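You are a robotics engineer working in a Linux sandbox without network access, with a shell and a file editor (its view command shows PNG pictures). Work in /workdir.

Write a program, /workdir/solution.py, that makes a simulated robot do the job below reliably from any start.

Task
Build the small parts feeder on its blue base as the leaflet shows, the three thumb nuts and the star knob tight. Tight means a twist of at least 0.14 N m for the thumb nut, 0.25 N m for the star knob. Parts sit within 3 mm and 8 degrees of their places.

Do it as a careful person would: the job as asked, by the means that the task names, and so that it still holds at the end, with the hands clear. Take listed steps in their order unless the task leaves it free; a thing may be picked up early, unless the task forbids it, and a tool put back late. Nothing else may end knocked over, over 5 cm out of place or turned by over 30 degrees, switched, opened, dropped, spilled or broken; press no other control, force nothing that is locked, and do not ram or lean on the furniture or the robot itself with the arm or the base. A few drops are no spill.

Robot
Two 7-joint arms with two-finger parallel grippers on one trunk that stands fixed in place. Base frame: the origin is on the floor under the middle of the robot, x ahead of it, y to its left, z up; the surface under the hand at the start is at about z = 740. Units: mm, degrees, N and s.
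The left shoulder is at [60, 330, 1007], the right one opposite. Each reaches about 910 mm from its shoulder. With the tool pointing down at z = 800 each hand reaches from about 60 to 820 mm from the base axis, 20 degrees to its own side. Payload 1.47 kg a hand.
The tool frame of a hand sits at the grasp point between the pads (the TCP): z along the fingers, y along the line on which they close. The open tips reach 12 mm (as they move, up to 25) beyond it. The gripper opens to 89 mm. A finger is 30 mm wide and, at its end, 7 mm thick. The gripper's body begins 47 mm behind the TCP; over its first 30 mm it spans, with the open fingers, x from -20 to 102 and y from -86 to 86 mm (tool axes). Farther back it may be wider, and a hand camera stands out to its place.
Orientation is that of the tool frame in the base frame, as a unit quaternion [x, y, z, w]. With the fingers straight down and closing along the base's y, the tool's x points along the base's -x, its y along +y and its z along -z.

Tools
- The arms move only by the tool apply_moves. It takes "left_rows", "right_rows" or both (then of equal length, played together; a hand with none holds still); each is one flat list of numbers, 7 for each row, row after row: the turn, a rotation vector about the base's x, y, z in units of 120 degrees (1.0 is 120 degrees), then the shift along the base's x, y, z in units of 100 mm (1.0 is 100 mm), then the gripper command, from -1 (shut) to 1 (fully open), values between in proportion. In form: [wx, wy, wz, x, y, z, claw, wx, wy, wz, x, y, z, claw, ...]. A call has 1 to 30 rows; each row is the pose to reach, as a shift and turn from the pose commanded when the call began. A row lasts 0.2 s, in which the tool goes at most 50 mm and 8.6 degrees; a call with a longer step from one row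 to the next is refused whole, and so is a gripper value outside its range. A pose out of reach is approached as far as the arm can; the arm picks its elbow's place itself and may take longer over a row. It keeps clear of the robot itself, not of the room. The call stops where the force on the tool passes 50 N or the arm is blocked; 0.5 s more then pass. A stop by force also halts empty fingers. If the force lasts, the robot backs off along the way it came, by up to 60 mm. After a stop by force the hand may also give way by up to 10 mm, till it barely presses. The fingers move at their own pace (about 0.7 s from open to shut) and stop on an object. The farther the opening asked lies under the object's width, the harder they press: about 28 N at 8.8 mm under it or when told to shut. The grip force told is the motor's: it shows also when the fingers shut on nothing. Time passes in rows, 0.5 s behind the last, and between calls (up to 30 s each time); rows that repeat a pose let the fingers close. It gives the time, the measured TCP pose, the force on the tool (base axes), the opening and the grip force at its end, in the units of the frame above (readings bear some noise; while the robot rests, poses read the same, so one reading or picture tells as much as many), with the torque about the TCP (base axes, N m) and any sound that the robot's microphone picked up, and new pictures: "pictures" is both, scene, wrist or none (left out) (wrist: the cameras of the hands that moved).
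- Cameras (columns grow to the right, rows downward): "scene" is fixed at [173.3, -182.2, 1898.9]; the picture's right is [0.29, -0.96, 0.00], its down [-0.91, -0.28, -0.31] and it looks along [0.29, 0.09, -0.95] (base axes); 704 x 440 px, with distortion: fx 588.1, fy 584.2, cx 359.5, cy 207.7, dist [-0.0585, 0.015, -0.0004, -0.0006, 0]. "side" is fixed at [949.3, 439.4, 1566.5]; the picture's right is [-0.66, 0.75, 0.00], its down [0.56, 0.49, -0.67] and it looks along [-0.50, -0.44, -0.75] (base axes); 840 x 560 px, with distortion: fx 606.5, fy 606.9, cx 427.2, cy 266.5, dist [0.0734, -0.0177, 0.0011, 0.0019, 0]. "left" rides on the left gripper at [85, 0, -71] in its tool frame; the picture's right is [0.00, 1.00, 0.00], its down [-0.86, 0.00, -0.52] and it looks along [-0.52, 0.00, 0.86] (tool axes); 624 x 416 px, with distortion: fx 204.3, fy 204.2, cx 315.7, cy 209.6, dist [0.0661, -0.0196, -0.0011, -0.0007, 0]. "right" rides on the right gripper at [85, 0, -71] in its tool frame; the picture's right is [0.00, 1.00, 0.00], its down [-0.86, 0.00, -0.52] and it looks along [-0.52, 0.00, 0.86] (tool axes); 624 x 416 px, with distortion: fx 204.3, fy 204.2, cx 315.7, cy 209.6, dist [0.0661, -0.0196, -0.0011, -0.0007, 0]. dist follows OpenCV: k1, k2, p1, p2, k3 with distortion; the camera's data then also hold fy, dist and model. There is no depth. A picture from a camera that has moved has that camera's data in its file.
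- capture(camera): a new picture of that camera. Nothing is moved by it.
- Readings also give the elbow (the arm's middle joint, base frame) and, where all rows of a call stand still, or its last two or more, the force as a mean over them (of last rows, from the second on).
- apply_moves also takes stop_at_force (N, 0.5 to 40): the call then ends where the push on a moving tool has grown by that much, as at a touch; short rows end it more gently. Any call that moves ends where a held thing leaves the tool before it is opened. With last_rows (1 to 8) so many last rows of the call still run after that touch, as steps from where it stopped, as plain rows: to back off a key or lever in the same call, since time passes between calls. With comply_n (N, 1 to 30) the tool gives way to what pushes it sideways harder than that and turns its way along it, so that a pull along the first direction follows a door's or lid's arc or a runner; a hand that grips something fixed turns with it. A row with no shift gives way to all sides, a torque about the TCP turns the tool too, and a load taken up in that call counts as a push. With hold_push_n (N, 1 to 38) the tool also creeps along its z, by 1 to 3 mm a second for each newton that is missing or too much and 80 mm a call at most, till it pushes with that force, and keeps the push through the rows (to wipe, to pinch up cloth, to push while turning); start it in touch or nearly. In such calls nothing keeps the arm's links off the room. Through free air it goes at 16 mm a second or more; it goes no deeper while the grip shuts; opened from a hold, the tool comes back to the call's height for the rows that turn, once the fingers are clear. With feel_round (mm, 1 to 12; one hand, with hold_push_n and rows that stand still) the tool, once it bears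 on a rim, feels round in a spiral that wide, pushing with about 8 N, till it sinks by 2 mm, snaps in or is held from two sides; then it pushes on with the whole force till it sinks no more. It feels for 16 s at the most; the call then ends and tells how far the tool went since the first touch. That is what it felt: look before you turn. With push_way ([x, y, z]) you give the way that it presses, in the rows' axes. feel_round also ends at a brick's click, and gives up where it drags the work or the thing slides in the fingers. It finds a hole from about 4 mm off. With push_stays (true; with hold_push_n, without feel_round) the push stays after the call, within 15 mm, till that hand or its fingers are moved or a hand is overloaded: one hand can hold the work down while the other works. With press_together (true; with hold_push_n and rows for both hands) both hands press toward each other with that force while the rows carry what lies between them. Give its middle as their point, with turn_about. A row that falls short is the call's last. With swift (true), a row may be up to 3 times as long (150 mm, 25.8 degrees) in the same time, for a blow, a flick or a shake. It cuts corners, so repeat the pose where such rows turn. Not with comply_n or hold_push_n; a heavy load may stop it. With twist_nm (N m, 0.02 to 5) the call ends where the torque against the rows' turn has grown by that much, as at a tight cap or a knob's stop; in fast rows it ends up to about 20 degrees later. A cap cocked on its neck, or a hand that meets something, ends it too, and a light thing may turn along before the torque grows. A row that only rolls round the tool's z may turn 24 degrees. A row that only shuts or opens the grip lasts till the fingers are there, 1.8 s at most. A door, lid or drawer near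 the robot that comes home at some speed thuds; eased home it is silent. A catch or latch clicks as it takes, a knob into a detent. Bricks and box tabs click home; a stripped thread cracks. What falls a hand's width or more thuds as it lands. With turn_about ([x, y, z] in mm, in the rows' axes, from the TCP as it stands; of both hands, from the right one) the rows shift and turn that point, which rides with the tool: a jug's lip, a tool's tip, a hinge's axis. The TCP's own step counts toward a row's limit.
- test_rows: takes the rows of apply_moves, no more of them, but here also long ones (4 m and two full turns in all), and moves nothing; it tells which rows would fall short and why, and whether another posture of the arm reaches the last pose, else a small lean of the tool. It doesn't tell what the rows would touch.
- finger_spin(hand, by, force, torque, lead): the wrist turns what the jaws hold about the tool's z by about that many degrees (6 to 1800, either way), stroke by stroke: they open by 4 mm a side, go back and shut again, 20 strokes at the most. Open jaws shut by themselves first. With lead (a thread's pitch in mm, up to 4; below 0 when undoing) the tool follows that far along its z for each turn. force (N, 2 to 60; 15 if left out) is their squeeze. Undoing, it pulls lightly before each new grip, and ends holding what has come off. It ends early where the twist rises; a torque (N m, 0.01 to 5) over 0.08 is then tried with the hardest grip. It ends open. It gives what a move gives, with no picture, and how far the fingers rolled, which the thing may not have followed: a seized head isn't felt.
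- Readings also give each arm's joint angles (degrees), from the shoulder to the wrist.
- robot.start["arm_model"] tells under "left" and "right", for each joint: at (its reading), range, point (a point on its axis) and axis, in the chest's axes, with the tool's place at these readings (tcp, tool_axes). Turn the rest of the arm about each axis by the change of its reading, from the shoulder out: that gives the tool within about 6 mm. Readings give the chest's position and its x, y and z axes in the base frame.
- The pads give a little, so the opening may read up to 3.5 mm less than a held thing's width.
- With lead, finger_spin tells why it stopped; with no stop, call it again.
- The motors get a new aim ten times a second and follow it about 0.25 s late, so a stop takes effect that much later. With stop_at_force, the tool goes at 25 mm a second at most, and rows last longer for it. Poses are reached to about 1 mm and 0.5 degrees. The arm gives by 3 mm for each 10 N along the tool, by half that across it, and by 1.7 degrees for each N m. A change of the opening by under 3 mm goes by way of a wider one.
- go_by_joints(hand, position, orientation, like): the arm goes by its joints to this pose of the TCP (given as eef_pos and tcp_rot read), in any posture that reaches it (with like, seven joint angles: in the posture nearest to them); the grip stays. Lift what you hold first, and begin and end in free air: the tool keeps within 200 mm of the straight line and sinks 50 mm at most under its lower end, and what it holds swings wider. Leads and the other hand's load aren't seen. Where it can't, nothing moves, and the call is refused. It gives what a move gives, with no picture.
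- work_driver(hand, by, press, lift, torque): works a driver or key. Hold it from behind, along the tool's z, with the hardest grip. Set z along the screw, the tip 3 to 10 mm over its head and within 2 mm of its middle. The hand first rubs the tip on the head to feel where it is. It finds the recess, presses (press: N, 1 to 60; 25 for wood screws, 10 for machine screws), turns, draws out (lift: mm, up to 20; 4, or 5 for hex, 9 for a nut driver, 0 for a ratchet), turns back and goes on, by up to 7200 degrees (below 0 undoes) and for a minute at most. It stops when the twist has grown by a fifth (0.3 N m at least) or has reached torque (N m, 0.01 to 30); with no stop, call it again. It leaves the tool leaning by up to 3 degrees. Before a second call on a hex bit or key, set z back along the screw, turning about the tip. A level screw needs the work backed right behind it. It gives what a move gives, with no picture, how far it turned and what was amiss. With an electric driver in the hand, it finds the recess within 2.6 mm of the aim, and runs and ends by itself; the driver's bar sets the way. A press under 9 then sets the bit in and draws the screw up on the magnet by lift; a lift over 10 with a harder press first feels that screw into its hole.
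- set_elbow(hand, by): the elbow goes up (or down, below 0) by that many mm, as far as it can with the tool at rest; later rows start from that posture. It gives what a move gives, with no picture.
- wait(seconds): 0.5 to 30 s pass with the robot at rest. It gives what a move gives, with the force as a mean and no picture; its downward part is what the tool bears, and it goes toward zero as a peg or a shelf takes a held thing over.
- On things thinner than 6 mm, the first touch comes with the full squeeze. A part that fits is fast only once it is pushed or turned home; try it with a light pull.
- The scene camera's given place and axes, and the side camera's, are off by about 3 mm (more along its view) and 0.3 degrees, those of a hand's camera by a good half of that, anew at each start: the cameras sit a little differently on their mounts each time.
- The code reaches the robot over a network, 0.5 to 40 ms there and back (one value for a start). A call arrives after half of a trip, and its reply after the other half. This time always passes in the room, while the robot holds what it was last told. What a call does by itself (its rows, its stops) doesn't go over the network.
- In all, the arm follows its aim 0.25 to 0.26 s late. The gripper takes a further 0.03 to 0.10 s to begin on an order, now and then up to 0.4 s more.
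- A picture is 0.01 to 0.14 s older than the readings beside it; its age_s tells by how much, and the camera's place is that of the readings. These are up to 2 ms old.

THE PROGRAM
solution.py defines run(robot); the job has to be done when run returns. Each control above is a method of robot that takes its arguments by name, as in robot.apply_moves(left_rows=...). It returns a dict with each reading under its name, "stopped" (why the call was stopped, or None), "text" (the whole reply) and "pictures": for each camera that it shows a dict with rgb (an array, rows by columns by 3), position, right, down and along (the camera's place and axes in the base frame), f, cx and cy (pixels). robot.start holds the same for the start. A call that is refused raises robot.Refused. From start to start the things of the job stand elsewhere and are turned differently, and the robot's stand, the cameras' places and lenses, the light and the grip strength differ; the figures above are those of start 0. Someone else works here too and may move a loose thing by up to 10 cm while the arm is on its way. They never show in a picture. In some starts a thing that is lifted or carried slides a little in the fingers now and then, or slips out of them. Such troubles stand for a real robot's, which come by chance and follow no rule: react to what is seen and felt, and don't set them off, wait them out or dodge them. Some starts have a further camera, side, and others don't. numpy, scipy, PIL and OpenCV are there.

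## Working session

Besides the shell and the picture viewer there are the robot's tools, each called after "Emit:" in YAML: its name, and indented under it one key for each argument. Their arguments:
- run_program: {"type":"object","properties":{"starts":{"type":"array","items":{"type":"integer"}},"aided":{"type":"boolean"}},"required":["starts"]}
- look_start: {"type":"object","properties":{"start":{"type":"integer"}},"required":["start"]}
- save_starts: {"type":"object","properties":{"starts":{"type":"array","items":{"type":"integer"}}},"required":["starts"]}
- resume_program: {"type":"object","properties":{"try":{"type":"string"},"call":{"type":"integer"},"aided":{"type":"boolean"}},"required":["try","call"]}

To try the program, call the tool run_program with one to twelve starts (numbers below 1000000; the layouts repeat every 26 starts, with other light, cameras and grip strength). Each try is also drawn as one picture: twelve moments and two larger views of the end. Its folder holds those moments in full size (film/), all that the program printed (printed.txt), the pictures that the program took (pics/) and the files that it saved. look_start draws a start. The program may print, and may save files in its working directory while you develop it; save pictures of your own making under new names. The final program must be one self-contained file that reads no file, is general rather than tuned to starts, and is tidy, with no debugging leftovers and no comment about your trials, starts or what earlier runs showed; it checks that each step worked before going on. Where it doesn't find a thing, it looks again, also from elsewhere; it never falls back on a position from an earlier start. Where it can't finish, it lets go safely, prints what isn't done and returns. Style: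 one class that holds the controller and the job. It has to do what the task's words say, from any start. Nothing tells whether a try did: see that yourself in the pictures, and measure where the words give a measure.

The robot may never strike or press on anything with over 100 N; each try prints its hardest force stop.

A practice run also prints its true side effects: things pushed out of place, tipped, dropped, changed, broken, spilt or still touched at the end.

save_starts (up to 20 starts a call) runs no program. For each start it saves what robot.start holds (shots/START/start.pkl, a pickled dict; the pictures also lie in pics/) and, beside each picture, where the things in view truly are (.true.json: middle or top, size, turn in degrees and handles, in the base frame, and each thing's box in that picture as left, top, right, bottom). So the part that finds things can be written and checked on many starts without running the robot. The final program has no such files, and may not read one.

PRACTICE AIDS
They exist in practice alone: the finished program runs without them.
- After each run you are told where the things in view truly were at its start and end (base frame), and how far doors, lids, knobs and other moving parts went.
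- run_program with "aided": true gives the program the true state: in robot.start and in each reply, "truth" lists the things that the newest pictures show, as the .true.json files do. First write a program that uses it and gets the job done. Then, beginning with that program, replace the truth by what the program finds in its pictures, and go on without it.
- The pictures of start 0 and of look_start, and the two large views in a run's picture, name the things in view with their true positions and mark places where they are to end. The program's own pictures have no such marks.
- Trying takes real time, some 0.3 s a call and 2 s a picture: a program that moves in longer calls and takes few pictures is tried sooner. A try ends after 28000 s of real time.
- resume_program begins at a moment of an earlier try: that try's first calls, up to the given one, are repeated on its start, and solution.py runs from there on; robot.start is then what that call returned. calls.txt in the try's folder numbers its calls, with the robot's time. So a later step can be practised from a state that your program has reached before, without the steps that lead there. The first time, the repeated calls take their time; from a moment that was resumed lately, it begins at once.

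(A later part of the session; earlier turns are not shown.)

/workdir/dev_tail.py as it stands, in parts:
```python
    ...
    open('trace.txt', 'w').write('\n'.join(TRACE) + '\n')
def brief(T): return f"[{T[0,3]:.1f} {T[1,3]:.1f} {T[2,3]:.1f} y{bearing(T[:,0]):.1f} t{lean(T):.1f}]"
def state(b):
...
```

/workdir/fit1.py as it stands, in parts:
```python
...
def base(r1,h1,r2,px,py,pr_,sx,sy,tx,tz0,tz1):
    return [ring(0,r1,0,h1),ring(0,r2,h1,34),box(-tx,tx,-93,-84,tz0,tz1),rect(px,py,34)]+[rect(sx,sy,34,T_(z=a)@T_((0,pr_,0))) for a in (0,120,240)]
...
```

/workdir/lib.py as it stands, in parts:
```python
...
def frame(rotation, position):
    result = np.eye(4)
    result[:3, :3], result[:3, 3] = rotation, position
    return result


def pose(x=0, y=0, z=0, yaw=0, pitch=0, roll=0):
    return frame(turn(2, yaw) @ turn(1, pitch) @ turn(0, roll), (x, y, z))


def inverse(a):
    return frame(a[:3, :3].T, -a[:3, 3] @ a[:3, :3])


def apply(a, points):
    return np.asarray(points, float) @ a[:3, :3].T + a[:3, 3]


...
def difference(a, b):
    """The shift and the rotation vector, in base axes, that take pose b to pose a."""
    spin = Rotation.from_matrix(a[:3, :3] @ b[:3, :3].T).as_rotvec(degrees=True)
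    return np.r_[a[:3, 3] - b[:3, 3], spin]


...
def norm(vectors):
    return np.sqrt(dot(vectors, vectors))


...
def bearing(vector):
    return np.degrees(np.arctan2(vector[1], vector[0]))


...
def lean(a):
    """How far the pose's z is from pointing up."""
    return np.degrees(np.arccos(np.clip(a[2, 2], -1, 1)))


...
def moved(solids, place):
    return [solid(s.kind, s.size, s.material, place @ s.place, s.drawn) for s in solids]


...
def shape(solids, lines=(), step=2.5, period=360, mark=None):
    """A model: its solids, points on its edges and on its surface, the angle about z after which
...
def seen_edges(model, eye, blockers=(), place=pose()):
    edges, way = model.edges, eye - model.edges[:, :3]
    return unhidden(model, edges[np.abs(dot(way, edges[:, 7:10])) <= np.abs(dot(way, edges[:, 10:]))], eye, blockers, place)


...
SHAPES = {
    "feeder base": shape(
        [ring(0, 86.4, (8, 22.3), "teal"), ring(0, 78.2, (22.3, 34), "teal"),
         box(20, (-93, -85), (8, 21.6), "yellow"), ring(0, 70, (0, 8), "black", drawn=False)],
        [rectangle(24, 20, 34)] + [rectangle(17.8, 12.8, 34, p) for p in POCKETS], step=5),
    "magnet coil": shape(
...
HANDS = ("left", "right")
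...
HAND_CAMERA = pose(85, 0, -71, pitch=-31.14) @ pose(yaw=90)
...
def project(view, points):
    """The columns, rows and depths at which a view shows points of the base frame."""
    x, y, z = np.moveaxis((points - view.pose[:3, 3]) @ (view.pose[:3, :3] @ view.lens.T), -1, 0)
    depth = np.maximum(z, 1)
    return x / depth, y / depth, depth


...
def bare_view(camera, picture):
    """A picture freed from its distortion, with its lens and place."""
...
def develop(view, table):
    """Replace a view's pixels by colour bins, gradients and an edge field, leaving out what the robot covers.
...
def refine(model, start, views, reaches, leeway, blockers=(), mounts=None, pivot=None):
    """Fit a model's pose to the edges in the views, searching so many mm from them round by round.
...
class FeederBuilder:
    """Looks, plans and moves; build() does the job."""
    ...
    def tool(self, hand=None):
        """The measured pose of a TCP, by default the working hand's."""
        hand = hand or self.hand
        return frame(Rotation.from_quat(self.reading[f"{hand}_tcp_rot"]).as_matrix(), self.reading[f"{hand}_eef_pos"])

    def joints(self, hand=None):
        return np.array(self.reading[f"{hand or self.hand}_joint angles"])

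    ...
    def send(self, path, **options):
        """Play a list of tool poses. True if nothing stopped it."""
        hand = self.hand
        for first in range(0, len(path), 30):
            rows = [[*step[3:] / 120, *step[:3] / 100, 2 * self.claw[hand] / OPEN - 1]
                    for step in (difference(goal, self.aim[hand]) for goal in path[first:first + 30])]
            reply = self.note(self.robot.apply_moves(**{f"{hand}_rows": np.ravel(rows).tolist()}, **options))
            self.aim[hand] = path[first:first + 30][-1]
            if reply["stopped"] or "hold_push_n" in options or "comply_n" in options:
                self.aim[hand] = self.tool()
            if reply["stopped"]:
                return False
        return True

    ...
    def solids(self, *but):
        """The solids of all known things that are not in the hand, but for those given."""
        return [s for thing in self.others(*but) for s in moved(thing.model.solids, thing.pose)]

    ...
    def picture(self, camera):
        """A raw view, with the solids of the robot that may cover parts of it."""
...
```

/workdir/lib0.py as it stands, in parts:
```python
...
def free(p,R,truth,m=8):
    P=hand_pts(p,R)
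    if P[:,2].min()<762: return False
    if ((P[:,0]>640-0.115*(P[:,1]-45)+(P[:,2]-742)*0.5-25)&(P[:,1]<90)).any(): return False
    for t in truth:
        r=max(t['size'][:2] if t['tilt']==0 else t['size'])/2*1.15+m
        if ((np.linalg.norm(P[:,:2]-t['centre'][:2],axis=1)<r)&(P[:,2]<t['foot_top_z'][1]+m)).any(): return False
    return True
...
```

View /workdir/runs/009_start1/film.png

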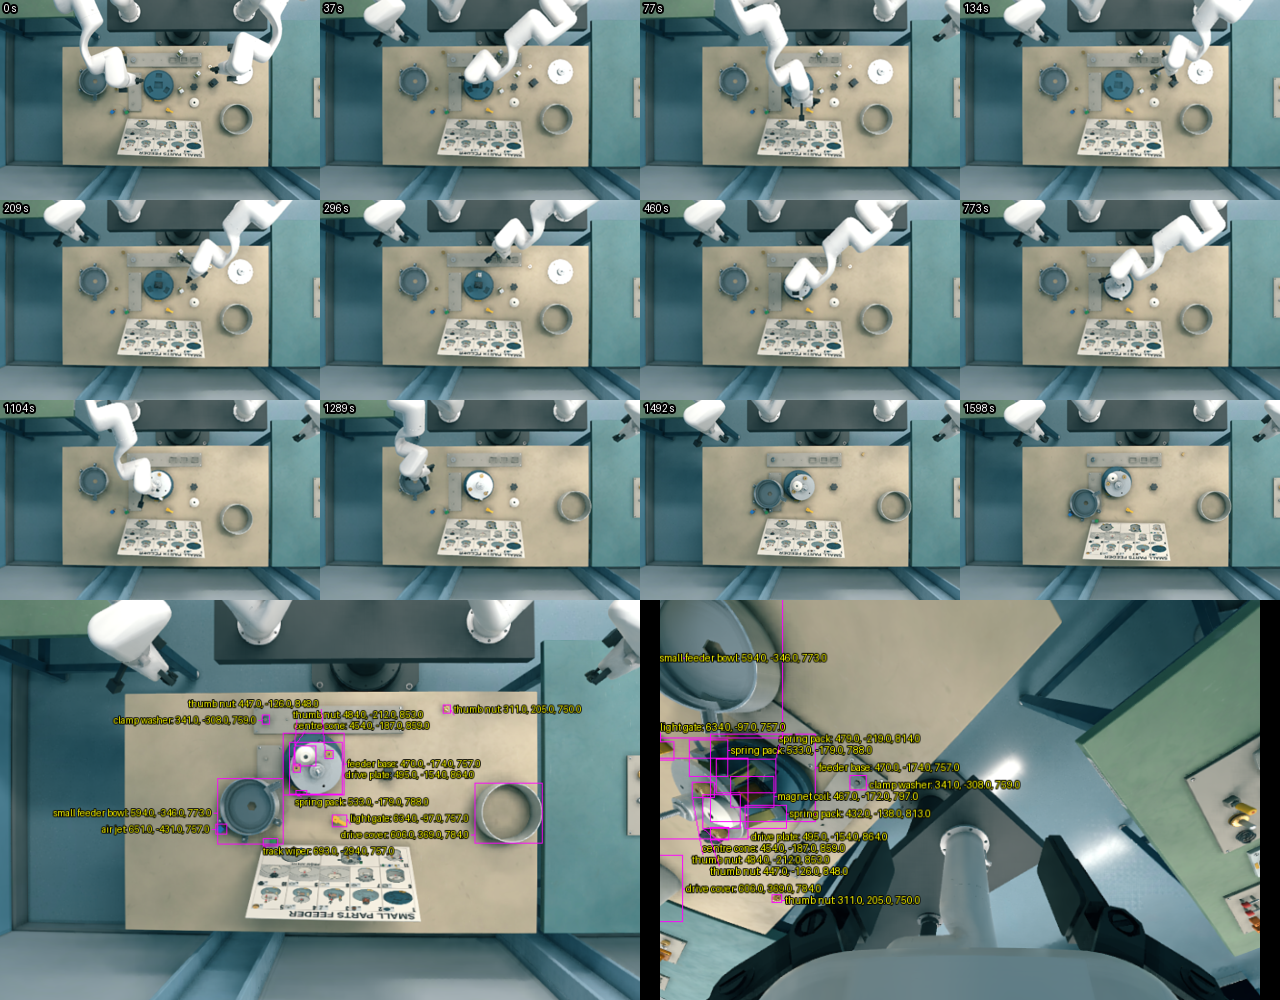

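```bash
cd /workdir; tail -c +13900 runs/009_start1/trace.txt | sed -e "s/left joints allow a turn about the tool's z of: \[[^]]*\]//; s/right joints allow a turn about the tool's z of: \[[^]]*\]//; s/the commanded pose[^|]*//; s/apply_moves //" | cut -c1-330
```

```text
152.3 870.4 y57.2 t179.7] o33 goal[435.7 -152.3 839.1 y-122.8 t0.3] (0.4s)
  477.0 #329 plan_fit thumb nut right c7.1 w18.8 take[298.6 -364.2 771.5 y-115.9 t180.0] o33 leave[435.8 -152.3 870.4 y-32.8 t179.7] o33 goal[435.7 -152.3 839.1 y-32.8 t0.3] (0.6s)
  477.0 #329 plan_fit thumb nut left c3.6 w18.8 take[383.9 131.3 772.7 y69.9 t180.0] o33 leave[435.8 -152.3 870.4 y57.2 t179.7] o33 goal[435.7 -152.3 839.1 y117.2 t0.3] (0.6s)
  489.0 #338 inspect thumb nut left 3v q1.52[383.6 131.3 741.1 y138.8 t0.0] truth d[1.5 0.3 1.5] y179.0 t0 (3.1s)
  489.0 #338 plan_fit thumb nut left c3.6 w18.8 take[383.6 131.3 772.4 y-41.2 t180.0] o33 leave[435.8 -152.3 870.4 y-32.8 t179.7] o33 goal[435.7 -152.3 839.1 y147.2 t0.3] (0.6s)
  499.5 #349    {'stop_at_force': 8} pos [383.5, 130.7, 772.3] F [-0.2, -0.2, 0.0] M [0.06, 0.01, -0.04] o 32.9 | 
  503.9 #355    {'stop_at_force': 25} pos [384.1, 131.9, 785.6] F [-0.6, 0.0, -0.3] M [-0.03, -0.01, -0.01] o 19.2 | 
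  506.4 #356 pick thumb nut True o19.2 F[0.6, 0.6, -0.3] M[-0.05, 0.0, 0.0] (0.5s)
  509.3 #359 check_grasp [-0.16 -0.17  0.17 -0.02 -0.69  0.  ] o19.2 (0.0s)
  510.4 #360 settle [ 0.11  0.1   0.25 -0.18  0.02 -0.19] (0.0s)
  511.1 #363    {'stop_at_force': 5} pos [436.0, -152.3, 882.8] F [-0.1, 0.2, -2.3] M [0.01, 0.02, 0.0] o 19.2 |  stopped in row 5 (left hand): the force on the tool changed by as much as was asked; 
  512.8 #364    {'hold_push_n': 5, 'push_way': [0, 0, -1]} pos [436.5, -152.3, 880.1] F [-1.6, 2.1, 4.9] M [0.1, 0.05, -0.02] o 19.2 | 
  515.2 #367    finger_spin {'by': 1800, 'force': 15, 'torque': 0.2, 'lead': 1.0} pos [435.1, -150.2, 878.4] F [0.4, -0.4, -0.3] M [0.02, -0.04, -0.01] o 29.3 | fingers rolled: 1090.0 strokes: 7
  576.5 #368    finger_spin {'by': 1800, 'force': 15, 'torque': 0.2, 'lead': 1.0} pos [436.2, -150.3, 876.7] F [0.2, 0.4, 0.4] M [-0.03, -0.02, 0.02] o 29.3 | fingers rolled: 1090.0 strokes: 7
  644.6 #369    finger_spin {'by': 1800, 'force': 15, 'torque': 0.2, 'lead': 1.0} pos [436.0, -149.9, 877.0] F [-0.6, 0.3, -0.1] M [0.01, -0.01, 0.02] o 29.6 | fingers rolled: 183.0 strokes: 4 stopped: it turns too hard, or the strokes slip, at about 0.18 N m
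  678.6 #370    finger_spin {'by': 1800, 'force': 15, 'torque': 0.2, 'lead': 1.0} pos [435.0, -149.0, 876.9] F [-0.3, 0.6, 0.1] M [-0.02, 0.02, 0.03] o 29.3 | fingers rolled: 343.0 strokes: 5 stopped: it turns too hard, or the strokes slip, at about 0.18 N m
  718.7 #371    finger_spin {'by': 1800, 'force': 15, 'torque': 0.2, 'lead': 1.0} pos [436.9, -150.2, 877.2] F [-0.3, -0.3, -0.7] M [0.02, 0.01, -0.01] o 29.3 | fingers rolled: 153.0 strokes: 4 stopped: it turns too hard, or the strokes slip, at about 0.18 N m
  746.3 #372    finger_spin {'by': 1800, 'force': 15, 'torque': 0.2, 'lead': 1.0} pos [437.9, -148.9, 877.4] F [-0.2, -0.3, 0.2] M [-0.03, -0.03, -0.02] o 29.3 | fingers rolled: 163.0 strokes: 4 stopped: it turns too hard, or the strokes slip, at about 0.19 N m
  777.4 #377 let_go  (0.0s)
  786.6 #386 verify thumb nut None off[ 1.78  0.43 -0.15 -0.56  0.82  0.  ] base[489.3 -160.5 740.1 y87.4 t0.2] truth d[ 0.6 -3.8 -2.7] y161.0 t3 (2.1s)
  786.6 #386 fit === thumb nut done (9.0s)
  786.6 #386 plan_fit thumb nut right c3.8 w18.8 take[508.6 -404.2 772.0 y-152.9 t180.0] o33 leave[509.2 -211.9 869.9 y-122.6 t179.8] o33 goal[509.1 -211.8 838.6 y-122.6 t0.2] (0.3s)
  786.6 #386 plan_fit thumb nut right c6.8 w18.8 take[298.6 -364.2 771.5 y-115.9 t180.0] o33 leave[509.2 -211.9 869.9 y57.4 t179.8] o33 goal[509.1 -211.8 838.6 y57.4 t0.2] (0.5s)
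  807.8 #399 inspect thumb nut right 3v q1.19[507.8 -403.6 741.0 y73.8 t0.0] truth d[-1.3  0.4  1.3] y-106.0 t0 (3.7s)
  807.8 #399 plan_fit thumb nut right c3.1 w18.8 take[507.8 -403.6 772.3 y43.8 t180.0] o33 leave[509.2 -211.9 869.9 y57.4 t179.8] o33 goal[509.1 -211.8 838.6 y87.4 t0.2] (0.3s)
  817.2 #406    {'stop_at_force': 8} pos [507.8, -402.7, 771.5] F [0.1, -0.5, -0.3] M [0.0, -0.02, -0.01] o 33.1 | 
  820.9 #411    {'stop_at_force': 25} pos [508.7, -404.0, 785.0] F [0.6, -0.3, 0.2] M [-0.02, 0.02, -0.01] o 19.3 | 
  823.4 #412 pick thumb nut True o19.3 F[0.0, 0.0, -0.6] M[0.02, -0.02, -0.01] (0.7s)
  826.9 #415 check_grasp [-1.04  0.31  0.38  0.03  1.05  0.  ] o19.3 (0.0s)
  831.5 #421 settle [-0.01  0.4  -0.65 -0.03 -0.15 -0.45] (0.0s)
  832.2 #424    {'stop_at_force': 5} pos [509.4, -211.8, 885.6] F [0.1, 0.5, 0.5] M [0.0, 0.0, -0.01] o 19.3 |  stopped in row 3 (right hand): the force on the tool changed by as much as was asked; 
  833.4 #425    {'hold_push_n': 5, 'push_way': [0, 0, -1]} pos [509.6, -212.0, 885.6] F [0.1, -0.2, 3.1] M [-0.02, 0.0, 0.0] o 19.3 | 
  835.9 #428    finger_spin {'by': 1800, 'force': 15, 'torque': 0.2, 'lead': 1.0} pos [506.8, -210.3, 881.7] F [0.6, -0.5, 0.7] M [0.0, 0.0, 0.0] o 29.3 | fingers rolled: 1090.0 strokes: 7
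  895.4 #429    finger_spin {'by': 1800, 'force': 15, 'torque': 0.2, 'lead': 1.0} pos [506.1, -211.3, 879.1] F [0.5, 0.0, -1.1] M [0.02, 0.01, 0.0] o 30.0 | fingers rolled: 900.0 strokes: 6
  958.6 #430    finger_spin {'by': 1800, 'force': 15, 'torque': 0.2, 'lead': 1.0} pos [505.7, -211.6, 878.9] F [1.0, 0.7, -0.6] M [0.0, 0.02, 0.0] o 28.7 | fingers rolled: 440.0 strokes: 5 stopped: it turns too hard, or the strokes slip, at about 0.18 N m
 1003.3 #431    finger_spin {'by': 1800, 'force': 15, 'torque': 0.2, 'lead': 1.0} pos [506.0, -211.8, 878.0] F [0.3, -0.8, -1.6] M [-0.01, 0.03, 0.0] o 29.3 | fingers rolled: 120.0 strokes: 5 stopped: it turns too hard, or the strokes slip, at about 0.19 N m
 1043.6 #432    finger_spin {'by': 1800, 'force': 15, 'torque': 0.2, 'lead': 1.0} pos [505.7, -211.9, 878.4] F [0.3, 0.1, 0.2] M [0.0, -0.01, 0.0] o 29.9 | fingers rolled: 185.0 strokes: 4 stopped: it turns too hard, or the strokes slip, at about 0.17 N m
 1071.1 #433    finger_spin {'by': 1800, 'force': 15, 'torque': 0.2, 'lead': 1.0} pos [506.4, -212.2, 878.3] F [-0.3, -0.1, 0.3] M [0.02, -0.02, 0.03] o 29.9 | fingers rolled: 123.0 strokes: 4 stopped: it turns too hard, or the strokes slip, at about 0.17 N m
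 1108.2 #438 let_go  (0.0s)
 1122.5 #450 verify thumb nut None off[-0.35  0.23 -1.77  0.03  0.4   0.  ] base[488.1 -160.3 740.1 y87.5 t0.2] truth d[ 2.8  0.4 -3.8] y-3.0 t0 (3.3s)
 1122.5 #450 fit === thumb nut done (10.1s)
 1122.5 #450 plan_fit thumb nut right c5.3 w18.8 take[298.6 -364.2 771.5 y-115.9 t180.0] o33 leave[523.1 -118.1 870.1 y57.5 t179.8] o33 goal[523.0 -118.1 838.8 y57.5 t0.2] (0.6s)
 1137.3 #460 inspect thumb nut right 3v q1.23[297.5 -364.7 741.7 y80.3 t0.1] truth d[-0.5  0.3  2. ] y31.0 t0 (2.9s)
 1137.3 #460 plan_fit thumb nut right c5.2 w18.8 take[297.6 -364.7 773.0 y-99.7 t179.9] o33 leave[523.1 -118.1 870.1 y57.5 t179.8] o33 goal[523.0 -118.1 838.8 y-122.5 t0.2] (0.5s)
 1143.6 #466    {'stop_at_force': 8} pos [297.6, -364.1, 773.7] F [-0.6, 0.1, -0.3] M [-0.02, -0.03, 0.02] o 33.2 | 
 1148.0 #472    {'stop_at_force': 25} pos [297.4, -364.6, 784.8] F [0.4, 0.5, -0.5] M [-0.03, 0.02, 0.0] o 19.3 | 
 1150.5 #473 pick thumb nut True o19.3 F[0.1, 0.2, 0.4] M[0.02, 0.0, -0.02] (0.5s)
 1156.9 #477 check_grasp [-0.41  0.31  1.41  0.04  0.91 -0.  ] o19.3 (0.0s)
 1158.8 #479 settle [-0.07 -0.06 -0.22 -0.13  0.05  0.25] (0.0s)
 1159.6 #482    {'stop_at_force': 5} pos [523.3, -117.9, 872.5] F [0.4, 0.4, 0.3] M [0.04, 0.02, 0.02] o 19.3 |  stopped in row 10 (right hand): the force on the tool changed by as much as was asked; 
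 1162.4 #483    {'hold_push_n': 5, 'push_way': [0, 0, -1]} pos [524.0, -117.6, 871.8] F [1.7, 0.0, 3.8] M [0.06, -0.02, 0.0] o 19.3 | 
 1164.8 #486    finger_spin {'by': 1800, 'force': 15, 'torque': 0.2, 'lead': 1.0} pos [525.4, -118.4, 873.9] F [3.2, -0.9, -2.5] M [0.07, 0.06, 0.16] o 29.4 | fingers rolled: 129.0 strokes: 3 stopped: the twist at the wrist rose to the torque asked for
 1186.4 #491 let_go  (0.0s)
 1198.7 #502 verify thumb nut None off[ 2.19 -0.38  0.17 -0.18  0.2   0.  ] base[487.1 -161.5 740.1 y87.2 t0.2] truth d[-9.8  1.5  6.3] y39.0 t7 (3.5s)
 1198.7 #502 fit === thumb nut done (10.5s)
 1198.7 #502 plan_fit drive cover left c3.2 w3 take[609.3 313.2 844.0 y-121.8 t179.8] o17 leave[491.4 -81.2 865.7 y177.2 t179.8] o17 goal[487.1 -161.6 762.4 y-62.8 t0.2] (0.6s)
 1214.8 #513 inspect drive cover left 3v q1.43[677.6 271.1 740.8 y10.2 t0.2] truth d[ 1.6 -0.   0.7] y130.0 t0 (2.1s)
 1214.8 #513 plan_fit drive cover left c2.5 w3 take[625.5 332.4 844.2 y40.2 t179.8] o17 leave[491.4 -81.2 865.7 y-2.8 t179.8] o17 goal[487.1 -161.6 762.4 y-32.8 t0.2] (0.6s)
 1221.3 #519    {'stop_at_force': 8} pos [625.8, 331.8, 844.8] F [-0.4, -0.1, 0.1] M [0.06, 0.01, 0.01] o 16.9 | 
 1226.5 #526    {'stop_at_force': 25} pos [625.6, 332.3, 856.1] F [0.4, 0.1, -1.7] M [0.05, 0.06, 0.02] o 2.7 | 
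 1228.9 #527 pick drive cover True o3.9 F[0.0, -0.3, -1.9] M[0.09, 0.08, 0.03] (0.5s)
 1228.9 #528    go_by_joints {} pos [631.5, 332.1, 1040.5] F [-0.6, -0.1, 1.2] M [-0.04, -0.07, 0.02] o 0.2 | stopped (left hand): the held thing left the tool; 
 1233.6 #529    {'stop_at_force': 15} pos [630.3, 332.1, 1061.9] F [-0.1, -0.1, 0.1] M [0.03, -0.03, 0.01] o 0.2 | 
 1241.4 #533 check_grasp [ 0.47 -0.    0.21 -0.09 -0.09 -0.04] o0.2 (0.0s)
 1247.4 #539 settle [ 0.11  0.14  0.79 -0.24 -0.21 -0.21] (0.0s)
 1248.1 #542    {'stop_at_force': 5} pos [491.1, -79.9, 864.9] F [0.2, -0.1, -0.1] M [0.0, -0.01, -0.01] o 0.2 | 
 1250.6 #543    {'hold_push_n': 10, 'push_way': [0, 0, -1]} pos [492.7, -79.0, 854.5] F [-2.1, 4.7, 8.2] M [0.14, 0.19, -0.08] o 0.2 | 
 1256.6 #548 let_go  (0.0s)
 1270.6 #559 verify drive cover None off[-1.91  0.54  1.12  0.01  0.84  0.  ] base[488.7 -161.0 740.1 y87.3 t0.2] truth d[-120.  -530.1   23.4] y136.0 t0 (3.2s)
 1270.6 #559 fit === drive cover done (12.9s)
 1270.6 #559 plan_fit feeder bowl right c3.0 w3.5 take[391.4 -565.1 786.9 y-66.3 t179.9] o18 leave[522.2 -234.3 911.0 y24.3 t179.8] o18 goal[489.2 -161.3 864.4 y87.3 t0.2] (0.3s)
 1285.6 #570 inspect feeder bowl right 3v q1.09[463.0 -531.0 739.8 y-3.1 t0.5] truth d[-0.9  0.3 -0.2] y-3.0 t0 (2.4s)
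 1285.6 #570 plan_fit feeder bowl right c2.3 w3.5 take[426.3 -459.8 786.6 y26.9 t179.5] o18 leave[418.2 -198.0 911.5 y117.3 t179.8] o18 goal[489.2 -161.3 864.4 y87.3 t0.2] (0.3s)
 1292.8 #577    {'stop_at_force': 8} pos [425.9, -458.6, 785.8] F [0.8, 0.2, -0.5] M [0.02, 0.03, 0.03] o 17.6 | 
 1297.2 #583    {'stop_at_force': 25} pos [426.5, -460.2, 799.5] F [0.5, 0.0, -5.3] M [0.37, 0.2, 0.05] o 4.8 | 
 1299.8 #584 pick feeder bowl True o4.8 F[0.8, 0.0, -5.1] M[0.38, 0.21, 0.0] (0.6s)
 1305.0 #588 check_grasp [-1.13 -0.21  1.64  0.38 -0.22  0.24] o4.2 (0.0s)
 1309.3 #593 settle [ 0.13 -0.15 -0.02 -0.1   0.04 -0.11] (0.0s)
 1310.1 #596    {'stop_at_force': 5} pos [418.7, -198.6, 908.0] F [-0.5, 0.1, 3.9] M [0.43, -0.42, 0.04] o 12.1 | 
 1312.0 #597    {'hold_push_n': 10, 'push_way': [0, 0, -1]} pos [419.1, -198.2, 906.4] F [-1.4, 0.6, 3.2] M [0.36, -0.39, 0.06] o 12.1 | 
 1318.2 #602 let_go  (0.0s)
 1318.2 #603    go_by_joints {} pos [461.0, -221.0, 1011.1] F [0.1, -0.6, 0.5] M [0.06, 0.01, -0.03] o 16.8 | stopped (right hand): the held thing left the tool; 
 1319.8 #604    {'stop_at_force': 15} pos [461.0, -221.7, 1035.7] F [0.5, -0.4, 0.1] M [-0.03, 0.0, -0.02] o 88.6 | 
 1329.5 #613 verify feeder bowl None off[ 0.6   0.47 -0.35 -0.21 -0.62 -0.35] base[487.7 -161.3 740.1 y87.7 t0.2] truth d[-33.8 157.5 107.1] y54.0 t13 (1.9s)
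 1329.5 #613 fit === feeder bowl done (7.9s)
 1329.5 #613 plan_fit centre cone right c3.7 w54.2 take[588.5 42.8 765.1 y137.9 t179.8] o68 leave[488.3 -161.6 892.3 y147.7 t179.8] o68 goal[488.2 -161.6 868.1 y-152.3 t0.2] (0.6s)
 1347.0 #624 inspect centre cone right 3v q1.32[586.4 41.6 741.6 y-80.4 t0.3] truth d[-1.5 -0.4  1.6] y-104.0 t0 (5.3s)
 1347.0 #624 plan_fit centre cone right c3.6 w54.2 take[586.4 41.5 765.7 y129.6 t179.7] o68 leave[488.3 -161.6 892.3 y147.7 t179.8] o68 goal[488.2 -161.6 868.1 y-62.3 t0.2] (0.7s)
 1354.5 #632    {'stop_at_force': 8} pos [585.8, 40.9, 765.1] F [-0.4, 0.2, 0.2] M [0.0, -0.02, 0.0] o 68.1 | 
 1358.7 #637    {'stop_at_force': 25} pos [587.4, 42.1, 777.3] F [0.8, 1.0, -0.5] M [0.0, 0.06, -0.02] o 53.9 | 
 1361.2 #638 pick centre cone True o53.9 F[0.9, -0.8, -1.3] M[0.0, 0.0, -0.02] (0.6s)
 1365.6 #642 check_grasp [-1.09  0.42  1.29  0.15 -0.11 -0.  ] o53.9 (0.0s)
 1370.3 #648 settle [-0.32 -0.82  0.67  0.16 -0.05  0.18] (0.0s)
 1371.0 #651    {'stop_at_force': 5} pos [487.6, -161.5, 916.2] F [-0.8, 0.1, 0.9] M [-0.01, -0.02, 0.04] o 53.9 |  stopped in row 11 (right hand): the force on the tool changed by as much as was asked; 
 1374.0 #652    {'hold_push_n': 10, 'feel_round': 3, 'push_way': [0, 0, -1]} pos [492.9, -163.9, 889.4] F [-0.5, 0.3, 0.5] M [0.02, -0.02, -0.01] o 53.9 |  the right tool went since the first touch: [4.8, -3.1, -26.3] stopped in row 3 (right hand): it sank and bears again, or is held from two sides; 
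 1384.0 #653    {'hold_push_n': 5, 'push_way': [0, 0, -1]} pos [494.3, -163.0, 889.0] F [-0.1, 1.0, 4.6] M [0.12, -0.01, 0.03] o 53.9 | 
 1390.0 #658 let_go  (0.0s)
 1403.6 #670 verify centre cone None off[ 0.33 -0.85  1.31 -2.89 -0.7   0.01] base[487.3 -161.3 740.1 y87.7 t0.2] truth d[-8.5 -1.   9.4] y-84.0 t14 (3.1s)
 1403.6 #670 fit === centre cone done (11.4s)
 1403.6 #670 plan_fit clamp washer None (5.1s)
 1420.3 #681 inspect clamp washer right 3v q1.09[340.9 -304.9 757.5 y-3.3 t0.0] truth d[-1.1  0.1  1. ] y-90.0 t0 (2.3s)
 1420.3 #681 plan_fit clamp washer None (5.5s)
 1420.3 #681 plan_rest clamp washer right c8.6 w27.8 take[340.9 -304.9 783.0 y176.7 t180.0] o42 leave[437.0 -508.0 766.6 y-0.0 t180.0] o42 goal[437.0 -508.0 741.0 y180.0 t0.0] (0.3s)
 1438.0 #688    {'stop_at_force': 8} pos [341.2, -304.9, 782.9] F [-0.2, -0.7, 0.4] M [-0.03, 0.02, 0.0] o 41.3 | 
 1439.3 #689    {} pos [344.1, -303.4, 788.4] F [0.0, 0.8, -0.3] M [0.01, 0.0, 0.02] o 0.0 |  stops so far: 1, the hardest at 50 N stopped in row 1 (right hand): the force on the tool passed its limit at 50 N (the readings are from after the stop); 
 1445.3 #694 let_go  (0.0s)
 1445.3 #694 pick clamp washer False o42.2 F[-0.2, 0.3, 0.6] M[0.03, 0.04, -0.02] (1.7s)
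 1445.3 #694 plan_fit clamp washer None (4.2s)
 1464.4 #705 inspect clamp washer right 3v q0.26[343.9 -303.1 763.0 y-3.2 t0.6] truth d[2.9 4.9 5.5] y-101.0 t32 (2.6s)
 1464.4 #705 spot clamp washer  (0.2s)
 1492.3 #733 spot clamp washer q0.68[532.4 -388.1 739.3 y1.1 t0.0] (3.6s)
 1510.0 #742 inspect clamp washer right 3v q0.12[532.4 -388.1 739.3 y1.1 t0.0] truth d[191.4 -80.  -18.2] y-101.0 t32 (3.4s)
 1538.4 #770 spot clamp washer  (2.0s)
 1564.4 #798 spot clamp washer q0.49[498.7 -381.1 739.7 y-9.8 t0.0]; q0.46[493.2 -367.1 739.7 y-8.8 t0.0] (3.2s)
 1580.5 #808 inspect clamp washer right 3v q0.12[498.7 -381.1 739.7 y-9.8 t0.0] truth d[157.8 -73.  -17.8] y-101.0 t32 (4.1s)
 1596.1 #819 inspect clamp washer right 3v q-0.29[493.2 -367.1 739.7 y-8.8 t0.0] truth d[152.2 -59.  -17.8] y-101.0 t32 (5.1s)
 1598.3 #820 END
```

```bash
cd /workdir
cat > lg.py <<'EOF'
from lib import *
import pickle,sys,os,time
np.set_printoptions(suppress=True,precision=2,linewidth=200)
def brief(T): return f"[{T[0,3]:.1f} {T[1,3]:.1f} {T[2,3]:.1f} y{bearing(T[:,0]):.1f} t{lean(T):.1f}]"
def load(d):
    L=[];f=open(f'/workdir/runs/{d}/log.pkl','rb')
    while True:
        try: L.append(pickle.load(f))
        except EOFError: return L
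def rgb(e): return cv2.imdecode(e['pic']['png'],1)
class R:
    Refused=KeyError
def builder(e,mounts=None):
    st=e['state'];r=R();r.start=dict(st['reading'],pictures={c:0 for c in st['mounts']})
    b=FeederBuilder(r)
    for k,v in st.items():
        if k not in('things','held','reading'): setattr(b,k,v)
    if mounts: b.mounts=mounts
    b.things=[Record(**t,model=SHAPES[t['name']]) for t in st['things']]
    b.base=b.things[0] if b.things else None;b.held=None if st['held'] is None else b.things[st['held']]
    return b
def view(e,mounts=None,tints=None):
    b=builder(e,mounts);cam=e['k']['camera']
    b.robot.capture=lambda camera:dict(pictures={camera:dict(e['pic'],rgb=rgb(e))})
    v=b.picture(cam);raw=v.rgb
    v=develop(v,(tints or b.tints)[cam]);v.raw=raw;return v
def caps(L,a=0,b=10**9): return [i for i,e in enumerate(L) if e['n']=='capture' and a<=i<b]
def draw(v,items,centre=None,half=70,size=400,blockers=()):
    H,W=v.free.shape
    if centre is None: x0,y0,k=0,0,size/H;out=cv2.resize(v.raw,None,fx=k,fy=k,interpolation=cv2.INTER_CUBIC)
    else:
        c,r,d=project(v,np.array([centre],float));h=half*v.focal/d[0];x0,y0,k=c[0]-h,r[0]-h,size/2/h
        out=cv2.warpAffine(v.raw,np.array([[k,0,-k*(x0-.5)-.5],[0,k,-k*(y0-.5)-.5]]),(size,size),flags=cv2.INTER_CUBIC)
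    for (m,P),col in zip(items,[(255,0,0),(0,255,0),(255,0,255),(0,255,255),(255,255,0)]*9):
        E=seen_edges(m,apply(inverse(P),v.pose[:3,3]),blockers,P)
        c,r,_=project(v,apply(P,E[:,:3]))
        for x,y in zip(c,r): cv2.circle(out,(int(((x-x0+.5)*k-.5)*16),int(((y-y0+.5)*k-.5)*16)),14,col,-1,cv2.LINE_AA,4)
    return out
def sheet(ims,name,cols=3,labels=None):
    ims=[i.copy() for i in ims]
    for i,l in zip(ims,labels or []): cv2.putText(i,str(l),(4,16),0,.55,(255,255,0),1,cv2.LINE_AA)
    h=max(i.shape[0] for i in ims);w=max(i.shape[1] for i in ims)
    ims=[np.pad(i,((0,h-i.shape[0]),(0,w-i.shape[1]),(0,0))) for i in ims]
    while len(ims)%cols: ims.append(ims[0]*0)
    cv2.imwrite(f'/workdir/v/{name}.png',np.vstack([np.hstack(ims[i:i+cols]) for i in range(0,len(ims),cols)])[...,::-1])
EOF
cat > t1.py <<'EOF'
from lg import *
L=load('009_start1');print(caps(L))
ids=[101,153,204,256,311,361]
ims=[]
for i in ids:
    i=caps(L,i)[0];b=builder(L[i]);v=view(L[i]);P=b.tool()@b.held.grasp
    ims.append(draw(v,[(b.held.model,P),(b.base.model,b.base.pose)],apply(P,(0,0,20)),70,480,v.covers[:8]))
sheet(ims,'a',3,ids)
EOF
python3 t1.py
```

```text
[3, 6, 10, 13, 15, 16, 20, 23, 26, 29, 34, 37, 40, 43, 46, 49, 52, 55, 59, 62, 65, 68, 70, 71, 74, 77, 80, 83, 92, 98, 101, 106, 112, 115, 119, 122, 126, 130, 133, 139, 145, 153, 158, 164, 167, 171, 175, 179, 183, 186, 195, 201, 204, 209, 215, 218, 222, 227, 230, 234, 237, 243, 248, 256, 261, 267, 271, 275, 278, 281, 284, 288, 297, 303, 311, 316, 322, 325, 328, 331, 334, 337, 340, 353, 358, 361, 365, 373, 379, 382, 385, 391, 394, 398, 402, 409, 414, 422, 426, 434, 441, 445, 449, 453, 456, 459, 462, 470, 476, 480, 484, 487, 494, 498, 501, 506, 509, 512, 515, 524, 532, 540, 544, 551, 554, 558, 563, 566, 569, 572, 581,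 587, 594, 598, 606, 609, 612, 616, 619, 623, 626, 635, 641, 649, 654, 660, 664, 669, 674, 677, 680, 684, 690, 696, 699, 704, 707, 710, 713, 716, 720, 723, 726, 729, 731, 732, 735, 738, 741, 744, 747, 750, 753, 757, 760, 763, 766, 768, 769, 772, 775, 778, 781, 785, 788, 791, 794, 796, 797, 800, 803, 807, 810, 814, 818]
```

View /workdir/v/a.png

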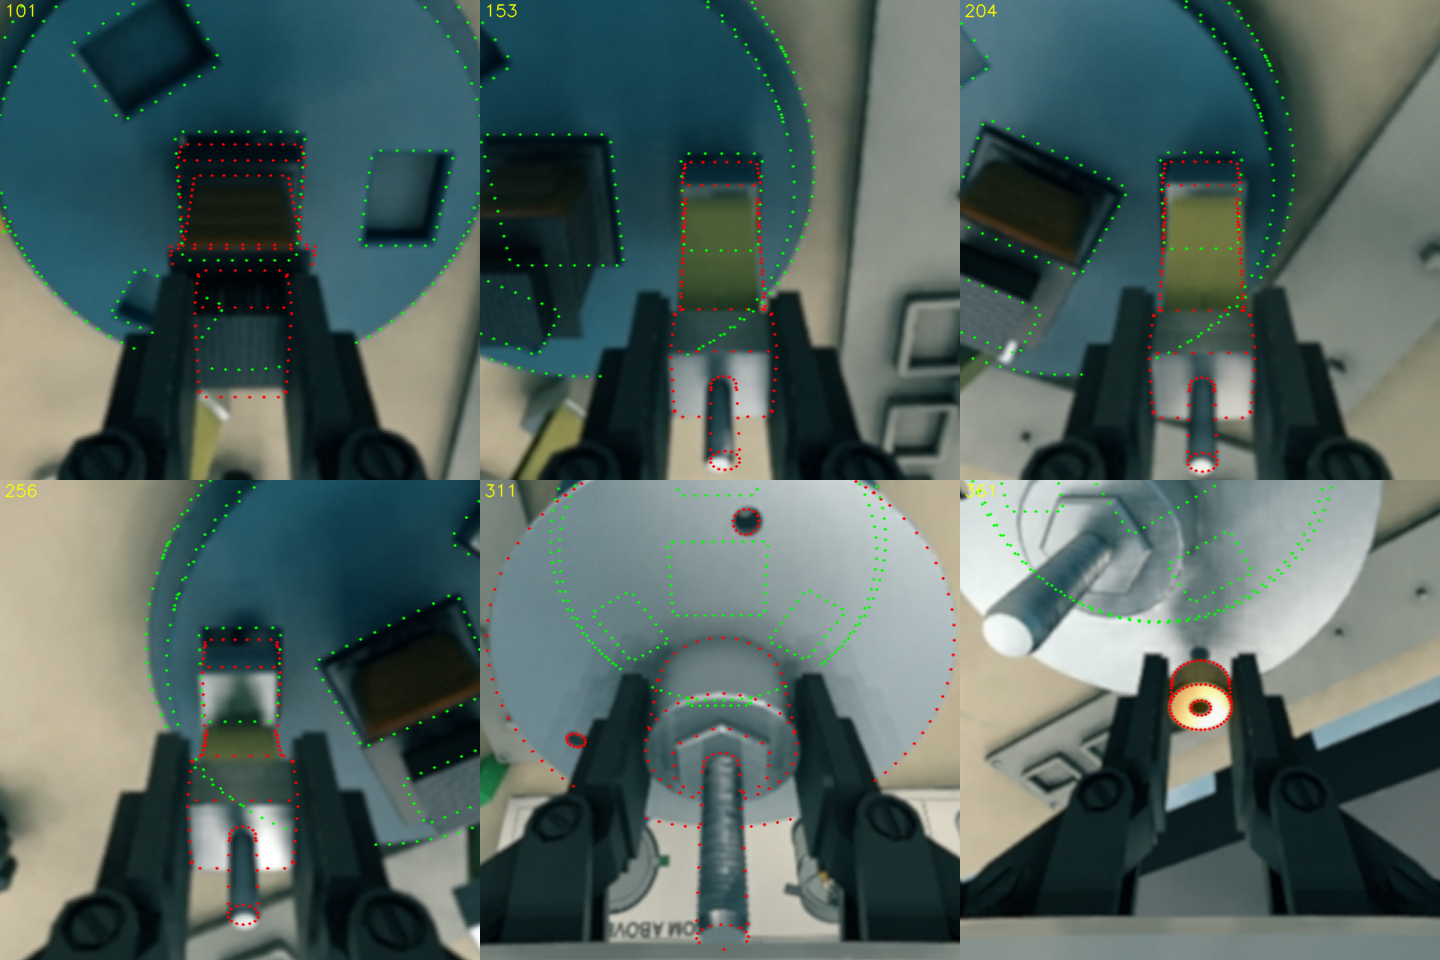

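```bash
cd /workdir; export OMP_NUM_THREADS=1 OPENBLAS_NUM_THREADS=1; cat > t2.py <<'EOF'
from lg import *
L=load('009_start1')
b=builder(L[74]);base=b.base;tints=b.tints
print('rel cam/tool')
for i in caps(L,0,120)[::3]:
    e=L[i];c=e['k']['camera']
    if c in HANDS:
        bb=builder(e);v=bare_view(c,dict(e['pic'],rgb=rgb(e)));print(i,c,difference(inverse(bb.tool(c))@v.given,HAND_CAMERA))
for hand,ids in (('right',caps(L,18,44)),('left',caps(L,18,44))):
    I={c:np.eye(4) for c in tints}
    V=[view(L[i],I,tints) for i in ids if L[i]['k']['camera']==hand]
    P=refine(base.model,base.pose,V,(4,3,2,1.5,1,.7,.7),(20,20,.1,.3,.3,20),mounts=I)
    print(hand,brief(P),difference(I[hand],np.eye(4)))
    for v in V:
        Q=refine(base.model,P,[v],(1.5,1,.7),(3,3,.01,.01,.01,3));print('   ',difference(Q,P),brief(v.pose))
    if hand=='left':
        for i in caps(L,95,280):
            bb=builder(L[i]);v=view(L[i],I,tints)
            if norm(v.pose[:2,3]-P[:2,3])<200:
                bl=bb.solids(bb.base)+(moved(bb.held.model.solids,bb.tool()@bb.held.grasp) if bb.held else [])
                Q=refine(base.model,P,[v],(2,1.5,1,.7),(3,3,.01,.01,.01,3),bl);print(i,difference(Q,P),brief(bb.tool()),bb.joints())
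EOF
python3 t2.py
```

```text
rel cam/tool
3 right [-0.88  0.22  1.66 -0.01  0.11  0.02]
13 left [ 1.04 -0.09  1.08  0.11  0.04 -0.01]
20 left [-0.74  0.33  0.67  0.04 -0.07  0.03]
29 left [ 0.21  0.5   1.21  0.03 -0.08 -0.08]
40 right [-0.03 -0.48  1.69 -0.01  0.03 -0.09]
49 right [-0.85  0.24  1.39  0.03 -0.01  0.04]
59 left [ 1.18  0.04  0.74  0.07 -0.01 -0.04]
68 left [ 1.3   0.19  0.7   0.02  0.01 -0.01]
74 left [ 1.13  0.35  0.44  0.04  0.06 -0.01]
83 left [ 0.74 -0.84  0.73  0.07  0.04 -0.01]
101 left [-0.15 -0.65  0.85  0.09 -0.05 -0.04]
115 left [-0.84  0.2   1.1  -0.03 -0.09 -0.04]
right [487.9 -161.0 740.0 y87.3 t0.2] [-0.49  0.27 -6.09 -0.2  -0.12 -0.06]
    [-0.15  0.24  0.    0.   -0.    0.2 ] [451.2 -277.9 972.1 y161.5 t148.7]
    [-0.68  0.05  0.   -0.   -0.   -0.02] [625.3 -221.5 912.6 y-113.9 t133.6]
    [-0.14 -0.1   0.   -0.    0.   -0.21] [557.4 -5.7 933.9 y-23.5 t133.7]
    [-0.02  0.01  0.    0.   -0.    0.06] [396.0 -111.2 946.5 y61.3 t148.4]
left [489.1 -160.7 740.0 y87.5 t0.3] [-0.64  0.92 -1.84 -0.04  0.02  0.06]
    [ 0.07  0.05 -0.    0.   -0.    0.04] [372.1 -164.6 969.9 y91.2 t148.9]
    [-0.09 -0.05  0.    0.   -0.    0.15] [449.5 -298.8 965.5 y177.2 t143.2]
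    [ 0.14  0.07 -0.    0.   -0.    0.04] [627.5 -138.6 957.3 y-95.0 t143.4]
    [-0.04 -0.06 -0.   -0.    0.   -0.2 ] [506.8 -59.1 944.0 y-8.9 t148.8]
98 [ 0.06 -0.22 -0.    0.   -0.    0.38] [489.3 -160.7 883.6 y-92.6 t179.5] [ 49.4  41.1  -0.9  71.8   0.7  67.5 -44.2]
101 [-0.12 -0.09  0.    0.   -0.    0.32] [489.4 -160.8 858.2 y-92.6 t179.5] [ 49.3  42.4  -0.7  73.9   0.6  64.1 -44.1]
106 [ 0.01 -0.46 -0.    0.   -0.    0.29] [488.9 -157.8 846.2 y-92.9 t179.6] [ 48.1  42.    0.7  76.7   0.   61.  -44.3]
112 [-0.03 -0.28 -0.   -0.    0.   -0.17] [501.4 -111.5 871.9 y-93.6 t180.0] [ 44.4  35.1   0.7  83.9  -0.5  61.1 -48.3]
115 [-0.34  0.29  0.    0.   -0.    0.23] [487.6 -145.8 858.6 y178.0 t160.1] [  45.4   27.5    2.8  105.8   -1.8   26.9 -134.6]
119 [ 0.21 -0.16 -0.   -0.    0.   -0.21] [525.9 -118.6 860.0 y86.1 t179.8] [ 46.4  40.7  -3.7  76.6   3.   62.7 128.3]
130 [ 0.63 -0.84 -0.01 -0.    0.   -0.77] [414.8 39.1 821.9 y-126.3 t179.9] [ 34.6  10.9   4.8 129.9  -1.5  39.4 -85.8]
133 [ 1.43 -0.99 -0.01  0.   -0.    0.2 ] [425.6 61.7 867.3 y-43.5 t179.9] [ 25.1   4.7  11.2 129.2  -1.2  46.1  -6.3]
139 [ 3.51  2.31 -0.01 -0.    0.   -0.13] [425.2 61.8 819.3 y-43.5 t179.9] [ 25.3  10.3  11.  131.4  -3.1  38.4  -5. ]
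145 [ 0.36  0.15 -0.   -0.    0.   -0.07] [435.4 -152.0 883.8 y-92.4 t179.7] [ 54.5  31.7  -3.2  87.2   2.2  61.3 -41.8]
153 [ 0.63 -0.21 -0.    0.   -0.    0.17] [435.9 -152.1 857.4 y-92.4 t179.7] [ 54.3  33.6  -2.9  88.8   2.1  57.9 -41.8]
158 [ 0.59 -0.09 -0.   -0.   -0.   -0.04] [434.0 -149.4 842.3 y-92.7 t179.2] [ 52.9  33.3  -1.2  92.2   1.   53.8 -41.4]
164 [ 0.5  -0.23 -0.    0.   -0.    0.07] [450.2 -111.6 884.5 y-97.5 t179.9] [ 45.1  27.3   4.   94.2  -2.   58.7 -47.8]
167 [-0.55  0.34  0.    0.   -0.    0.31] [430.1 -142.3 870.2 y174.4 t160.2] [  47.8   19.8    4.2  115.4   -2.4   25.1 -133.8]
171 [ 0.29  0.15 -0.   -0.    0.   -0.46] [475.0 -114.9 872.5 y82.5 t179.8] [ 49.9  31.5  -3.6  89.6   2.2  58.7 128. ]
175 [ 1.15  0.49 -0.   -0.    0.   -0.35] [332.8 -120.8 870.2 y78.8 t179.9] [ 58.9  16.9  -0.1 112.1   0.   50.9 137.7]
186 [ 1.03 -0.44 -0.01  0.   -0.    0.02] [306.3 -34.6 875.6 y-49.2 t179.9] [ 69.6   1.5 -13.7 131.3   0.4  47.2   6.4]
195 [0. 0. 0. 0. 0. 0.] [306.8 -35.0 827.1 y-49.2 t179.5] [ 68.9   7.3 -12.8 133.9   1.8  38.8   5.6]
201 [-0.46  0.38  0.   -0.    0.   -0.11] [510.6 -211.7 913.6 y27.5 t179.6] [49.5 62.9  2.5 29.  -1.9 88.4 78.2]
204 [-0.18  0.2   0.   -0.    0.   -0.13] [510.1 -211.7 857.3 y27.5 t179.6] [49.1 59.   2.5 45.2 -1.9 76.1 78.3]
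209 [-0.05  0.34  0.   -0.    0.   -0.13] [508.0 -211.9 842.3 y27.3 t179.2] [49.  58.8  2.7 48.  -1.6 73.3 78.1]
215 [-0.14  0.37  0.    0.    0.   -0.  ] [461.2 -226.8 884.6 y40.1 t179.9] [55.8 50.6 -2.9 55.7  2.3 73.7 93.3]
218 [ 0.25  0.38  0.    0.   -0.    0.4 ] [432.1 -217.2 869.2 y-49.9 t179.9] [54.1 43.9  2.6 69.7 -2.  66.5  6.9]
222 [-0.76  0.41  0.01 -0.    0.   -0.39] [553.7 -204.4 828.9 y-3.3 t160.2] [46.  46.4  1.5 79.  -0.3 34.7 42. ]
227 [ 0.85 -0.59 -0.01 -0.    0.   -0.14] [463.9 -69.0 862.5 y6.3 t179.8] [ 45.5  24.7  -1.  101.9   0.6  53.3  50.5]
248 [ 0.04 -0.24 -0.   -0.    0.   -0.03] [524.5 -118.6 883.1 y-32.4 t179.7] [42.5 39.4  2.1 74.8 -1.4 66.  12.4]
256 [-0.07 -0.67 -0.   -0.    0.   -0.13] [523.1 -118.1 857.3 y-32.9 t179.8] [42.4 40.6  2.3 77.2 -1.6 62.5 12.1]
261 [-0.04 -0.85 -0.   -0.    0.   -0.02] [530.0 -123.0 840.7 y-32.9 t178.9] [41.8 42.4  2.9 77.3 -1.8 59.3 11.9]
267 [ 0.02 -0.47 -0.   -0.    0.   -0.14] [519.0 -114.8 867.4 y-44.0 t179.8] [43.2 38.6  1.1 78.7 -0.6 62.8  0.4]
271 [ 0.12 -0.26 -0.   -0.    0.   -0.19] [439.1 -67.0 852.1 y2.6 t160.0] [ 43.7  13.7   2.5 128.   -4.4  18.3  50.7]
275 [ 0.02 -0.21 -0.   -0.    0.   -0.41] [439.1 -84.1 827.4 y-90.9 t160.0] [ 33.9  19.4  12.9 125.4 -16.2  16.2 -29.1]
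```

```bash
cd /workdir; export OMP_NUM_THREADS=1 OPENBLAS_NUM_THREADS=1; cat > t3.py <<'EOF'
from lg import *
L=load('009_start1')
for hand in HANDS:
    A=[];D=[];info=[]
    for i in caps(L):
        e=L[i]
        if e['k']['camera']!=hand: continue
        p=e['pic'];r=e['r']
        T=frame(Rotation.from_quat(r[hand+'_tcp_rot']).as_matrix(),r[hand+'_eef_pos'])
        G=frame(Rotation.from_matrix(np.array([p[k] for k in('right','down','along')]).T).as_matrix(),p['position'])
        C=G@inverse(HAND_CAMERA)
        A.append(np.c_[np.eye(3),C[:3,:3]]);D.append(C[:3,3]-T[:3,3]);info.append((i,r['t'],brief(T),difference(C,T)[3:]))
    x=np.linalg.lstsq(np.vstack(A),np.hstack(D),rcond=None)[0];res=np.array(D)-np.array(A)@x
    print(hand,x,res.std(0))
    for k in range(0,len(D),6): print(*info[k],D[k],res[k])
print(L[3]['r'].keys(),{k:v for k,v in L[3]['pic'].items() if k!='png'})
EOF
python3 t3.py
```

```text
Traceback (most recent call last):
  File "/workdir/t3.py", line 9, in <module>
    T=frame(Rotation.from_quat(r[hand+'_tcp_rot']).as_matrix(),r[hand+'_eef_pos'])
                               ~^^^^^^^^^^^^^^^^^
KeyError: 'left_tcp_rot'
```

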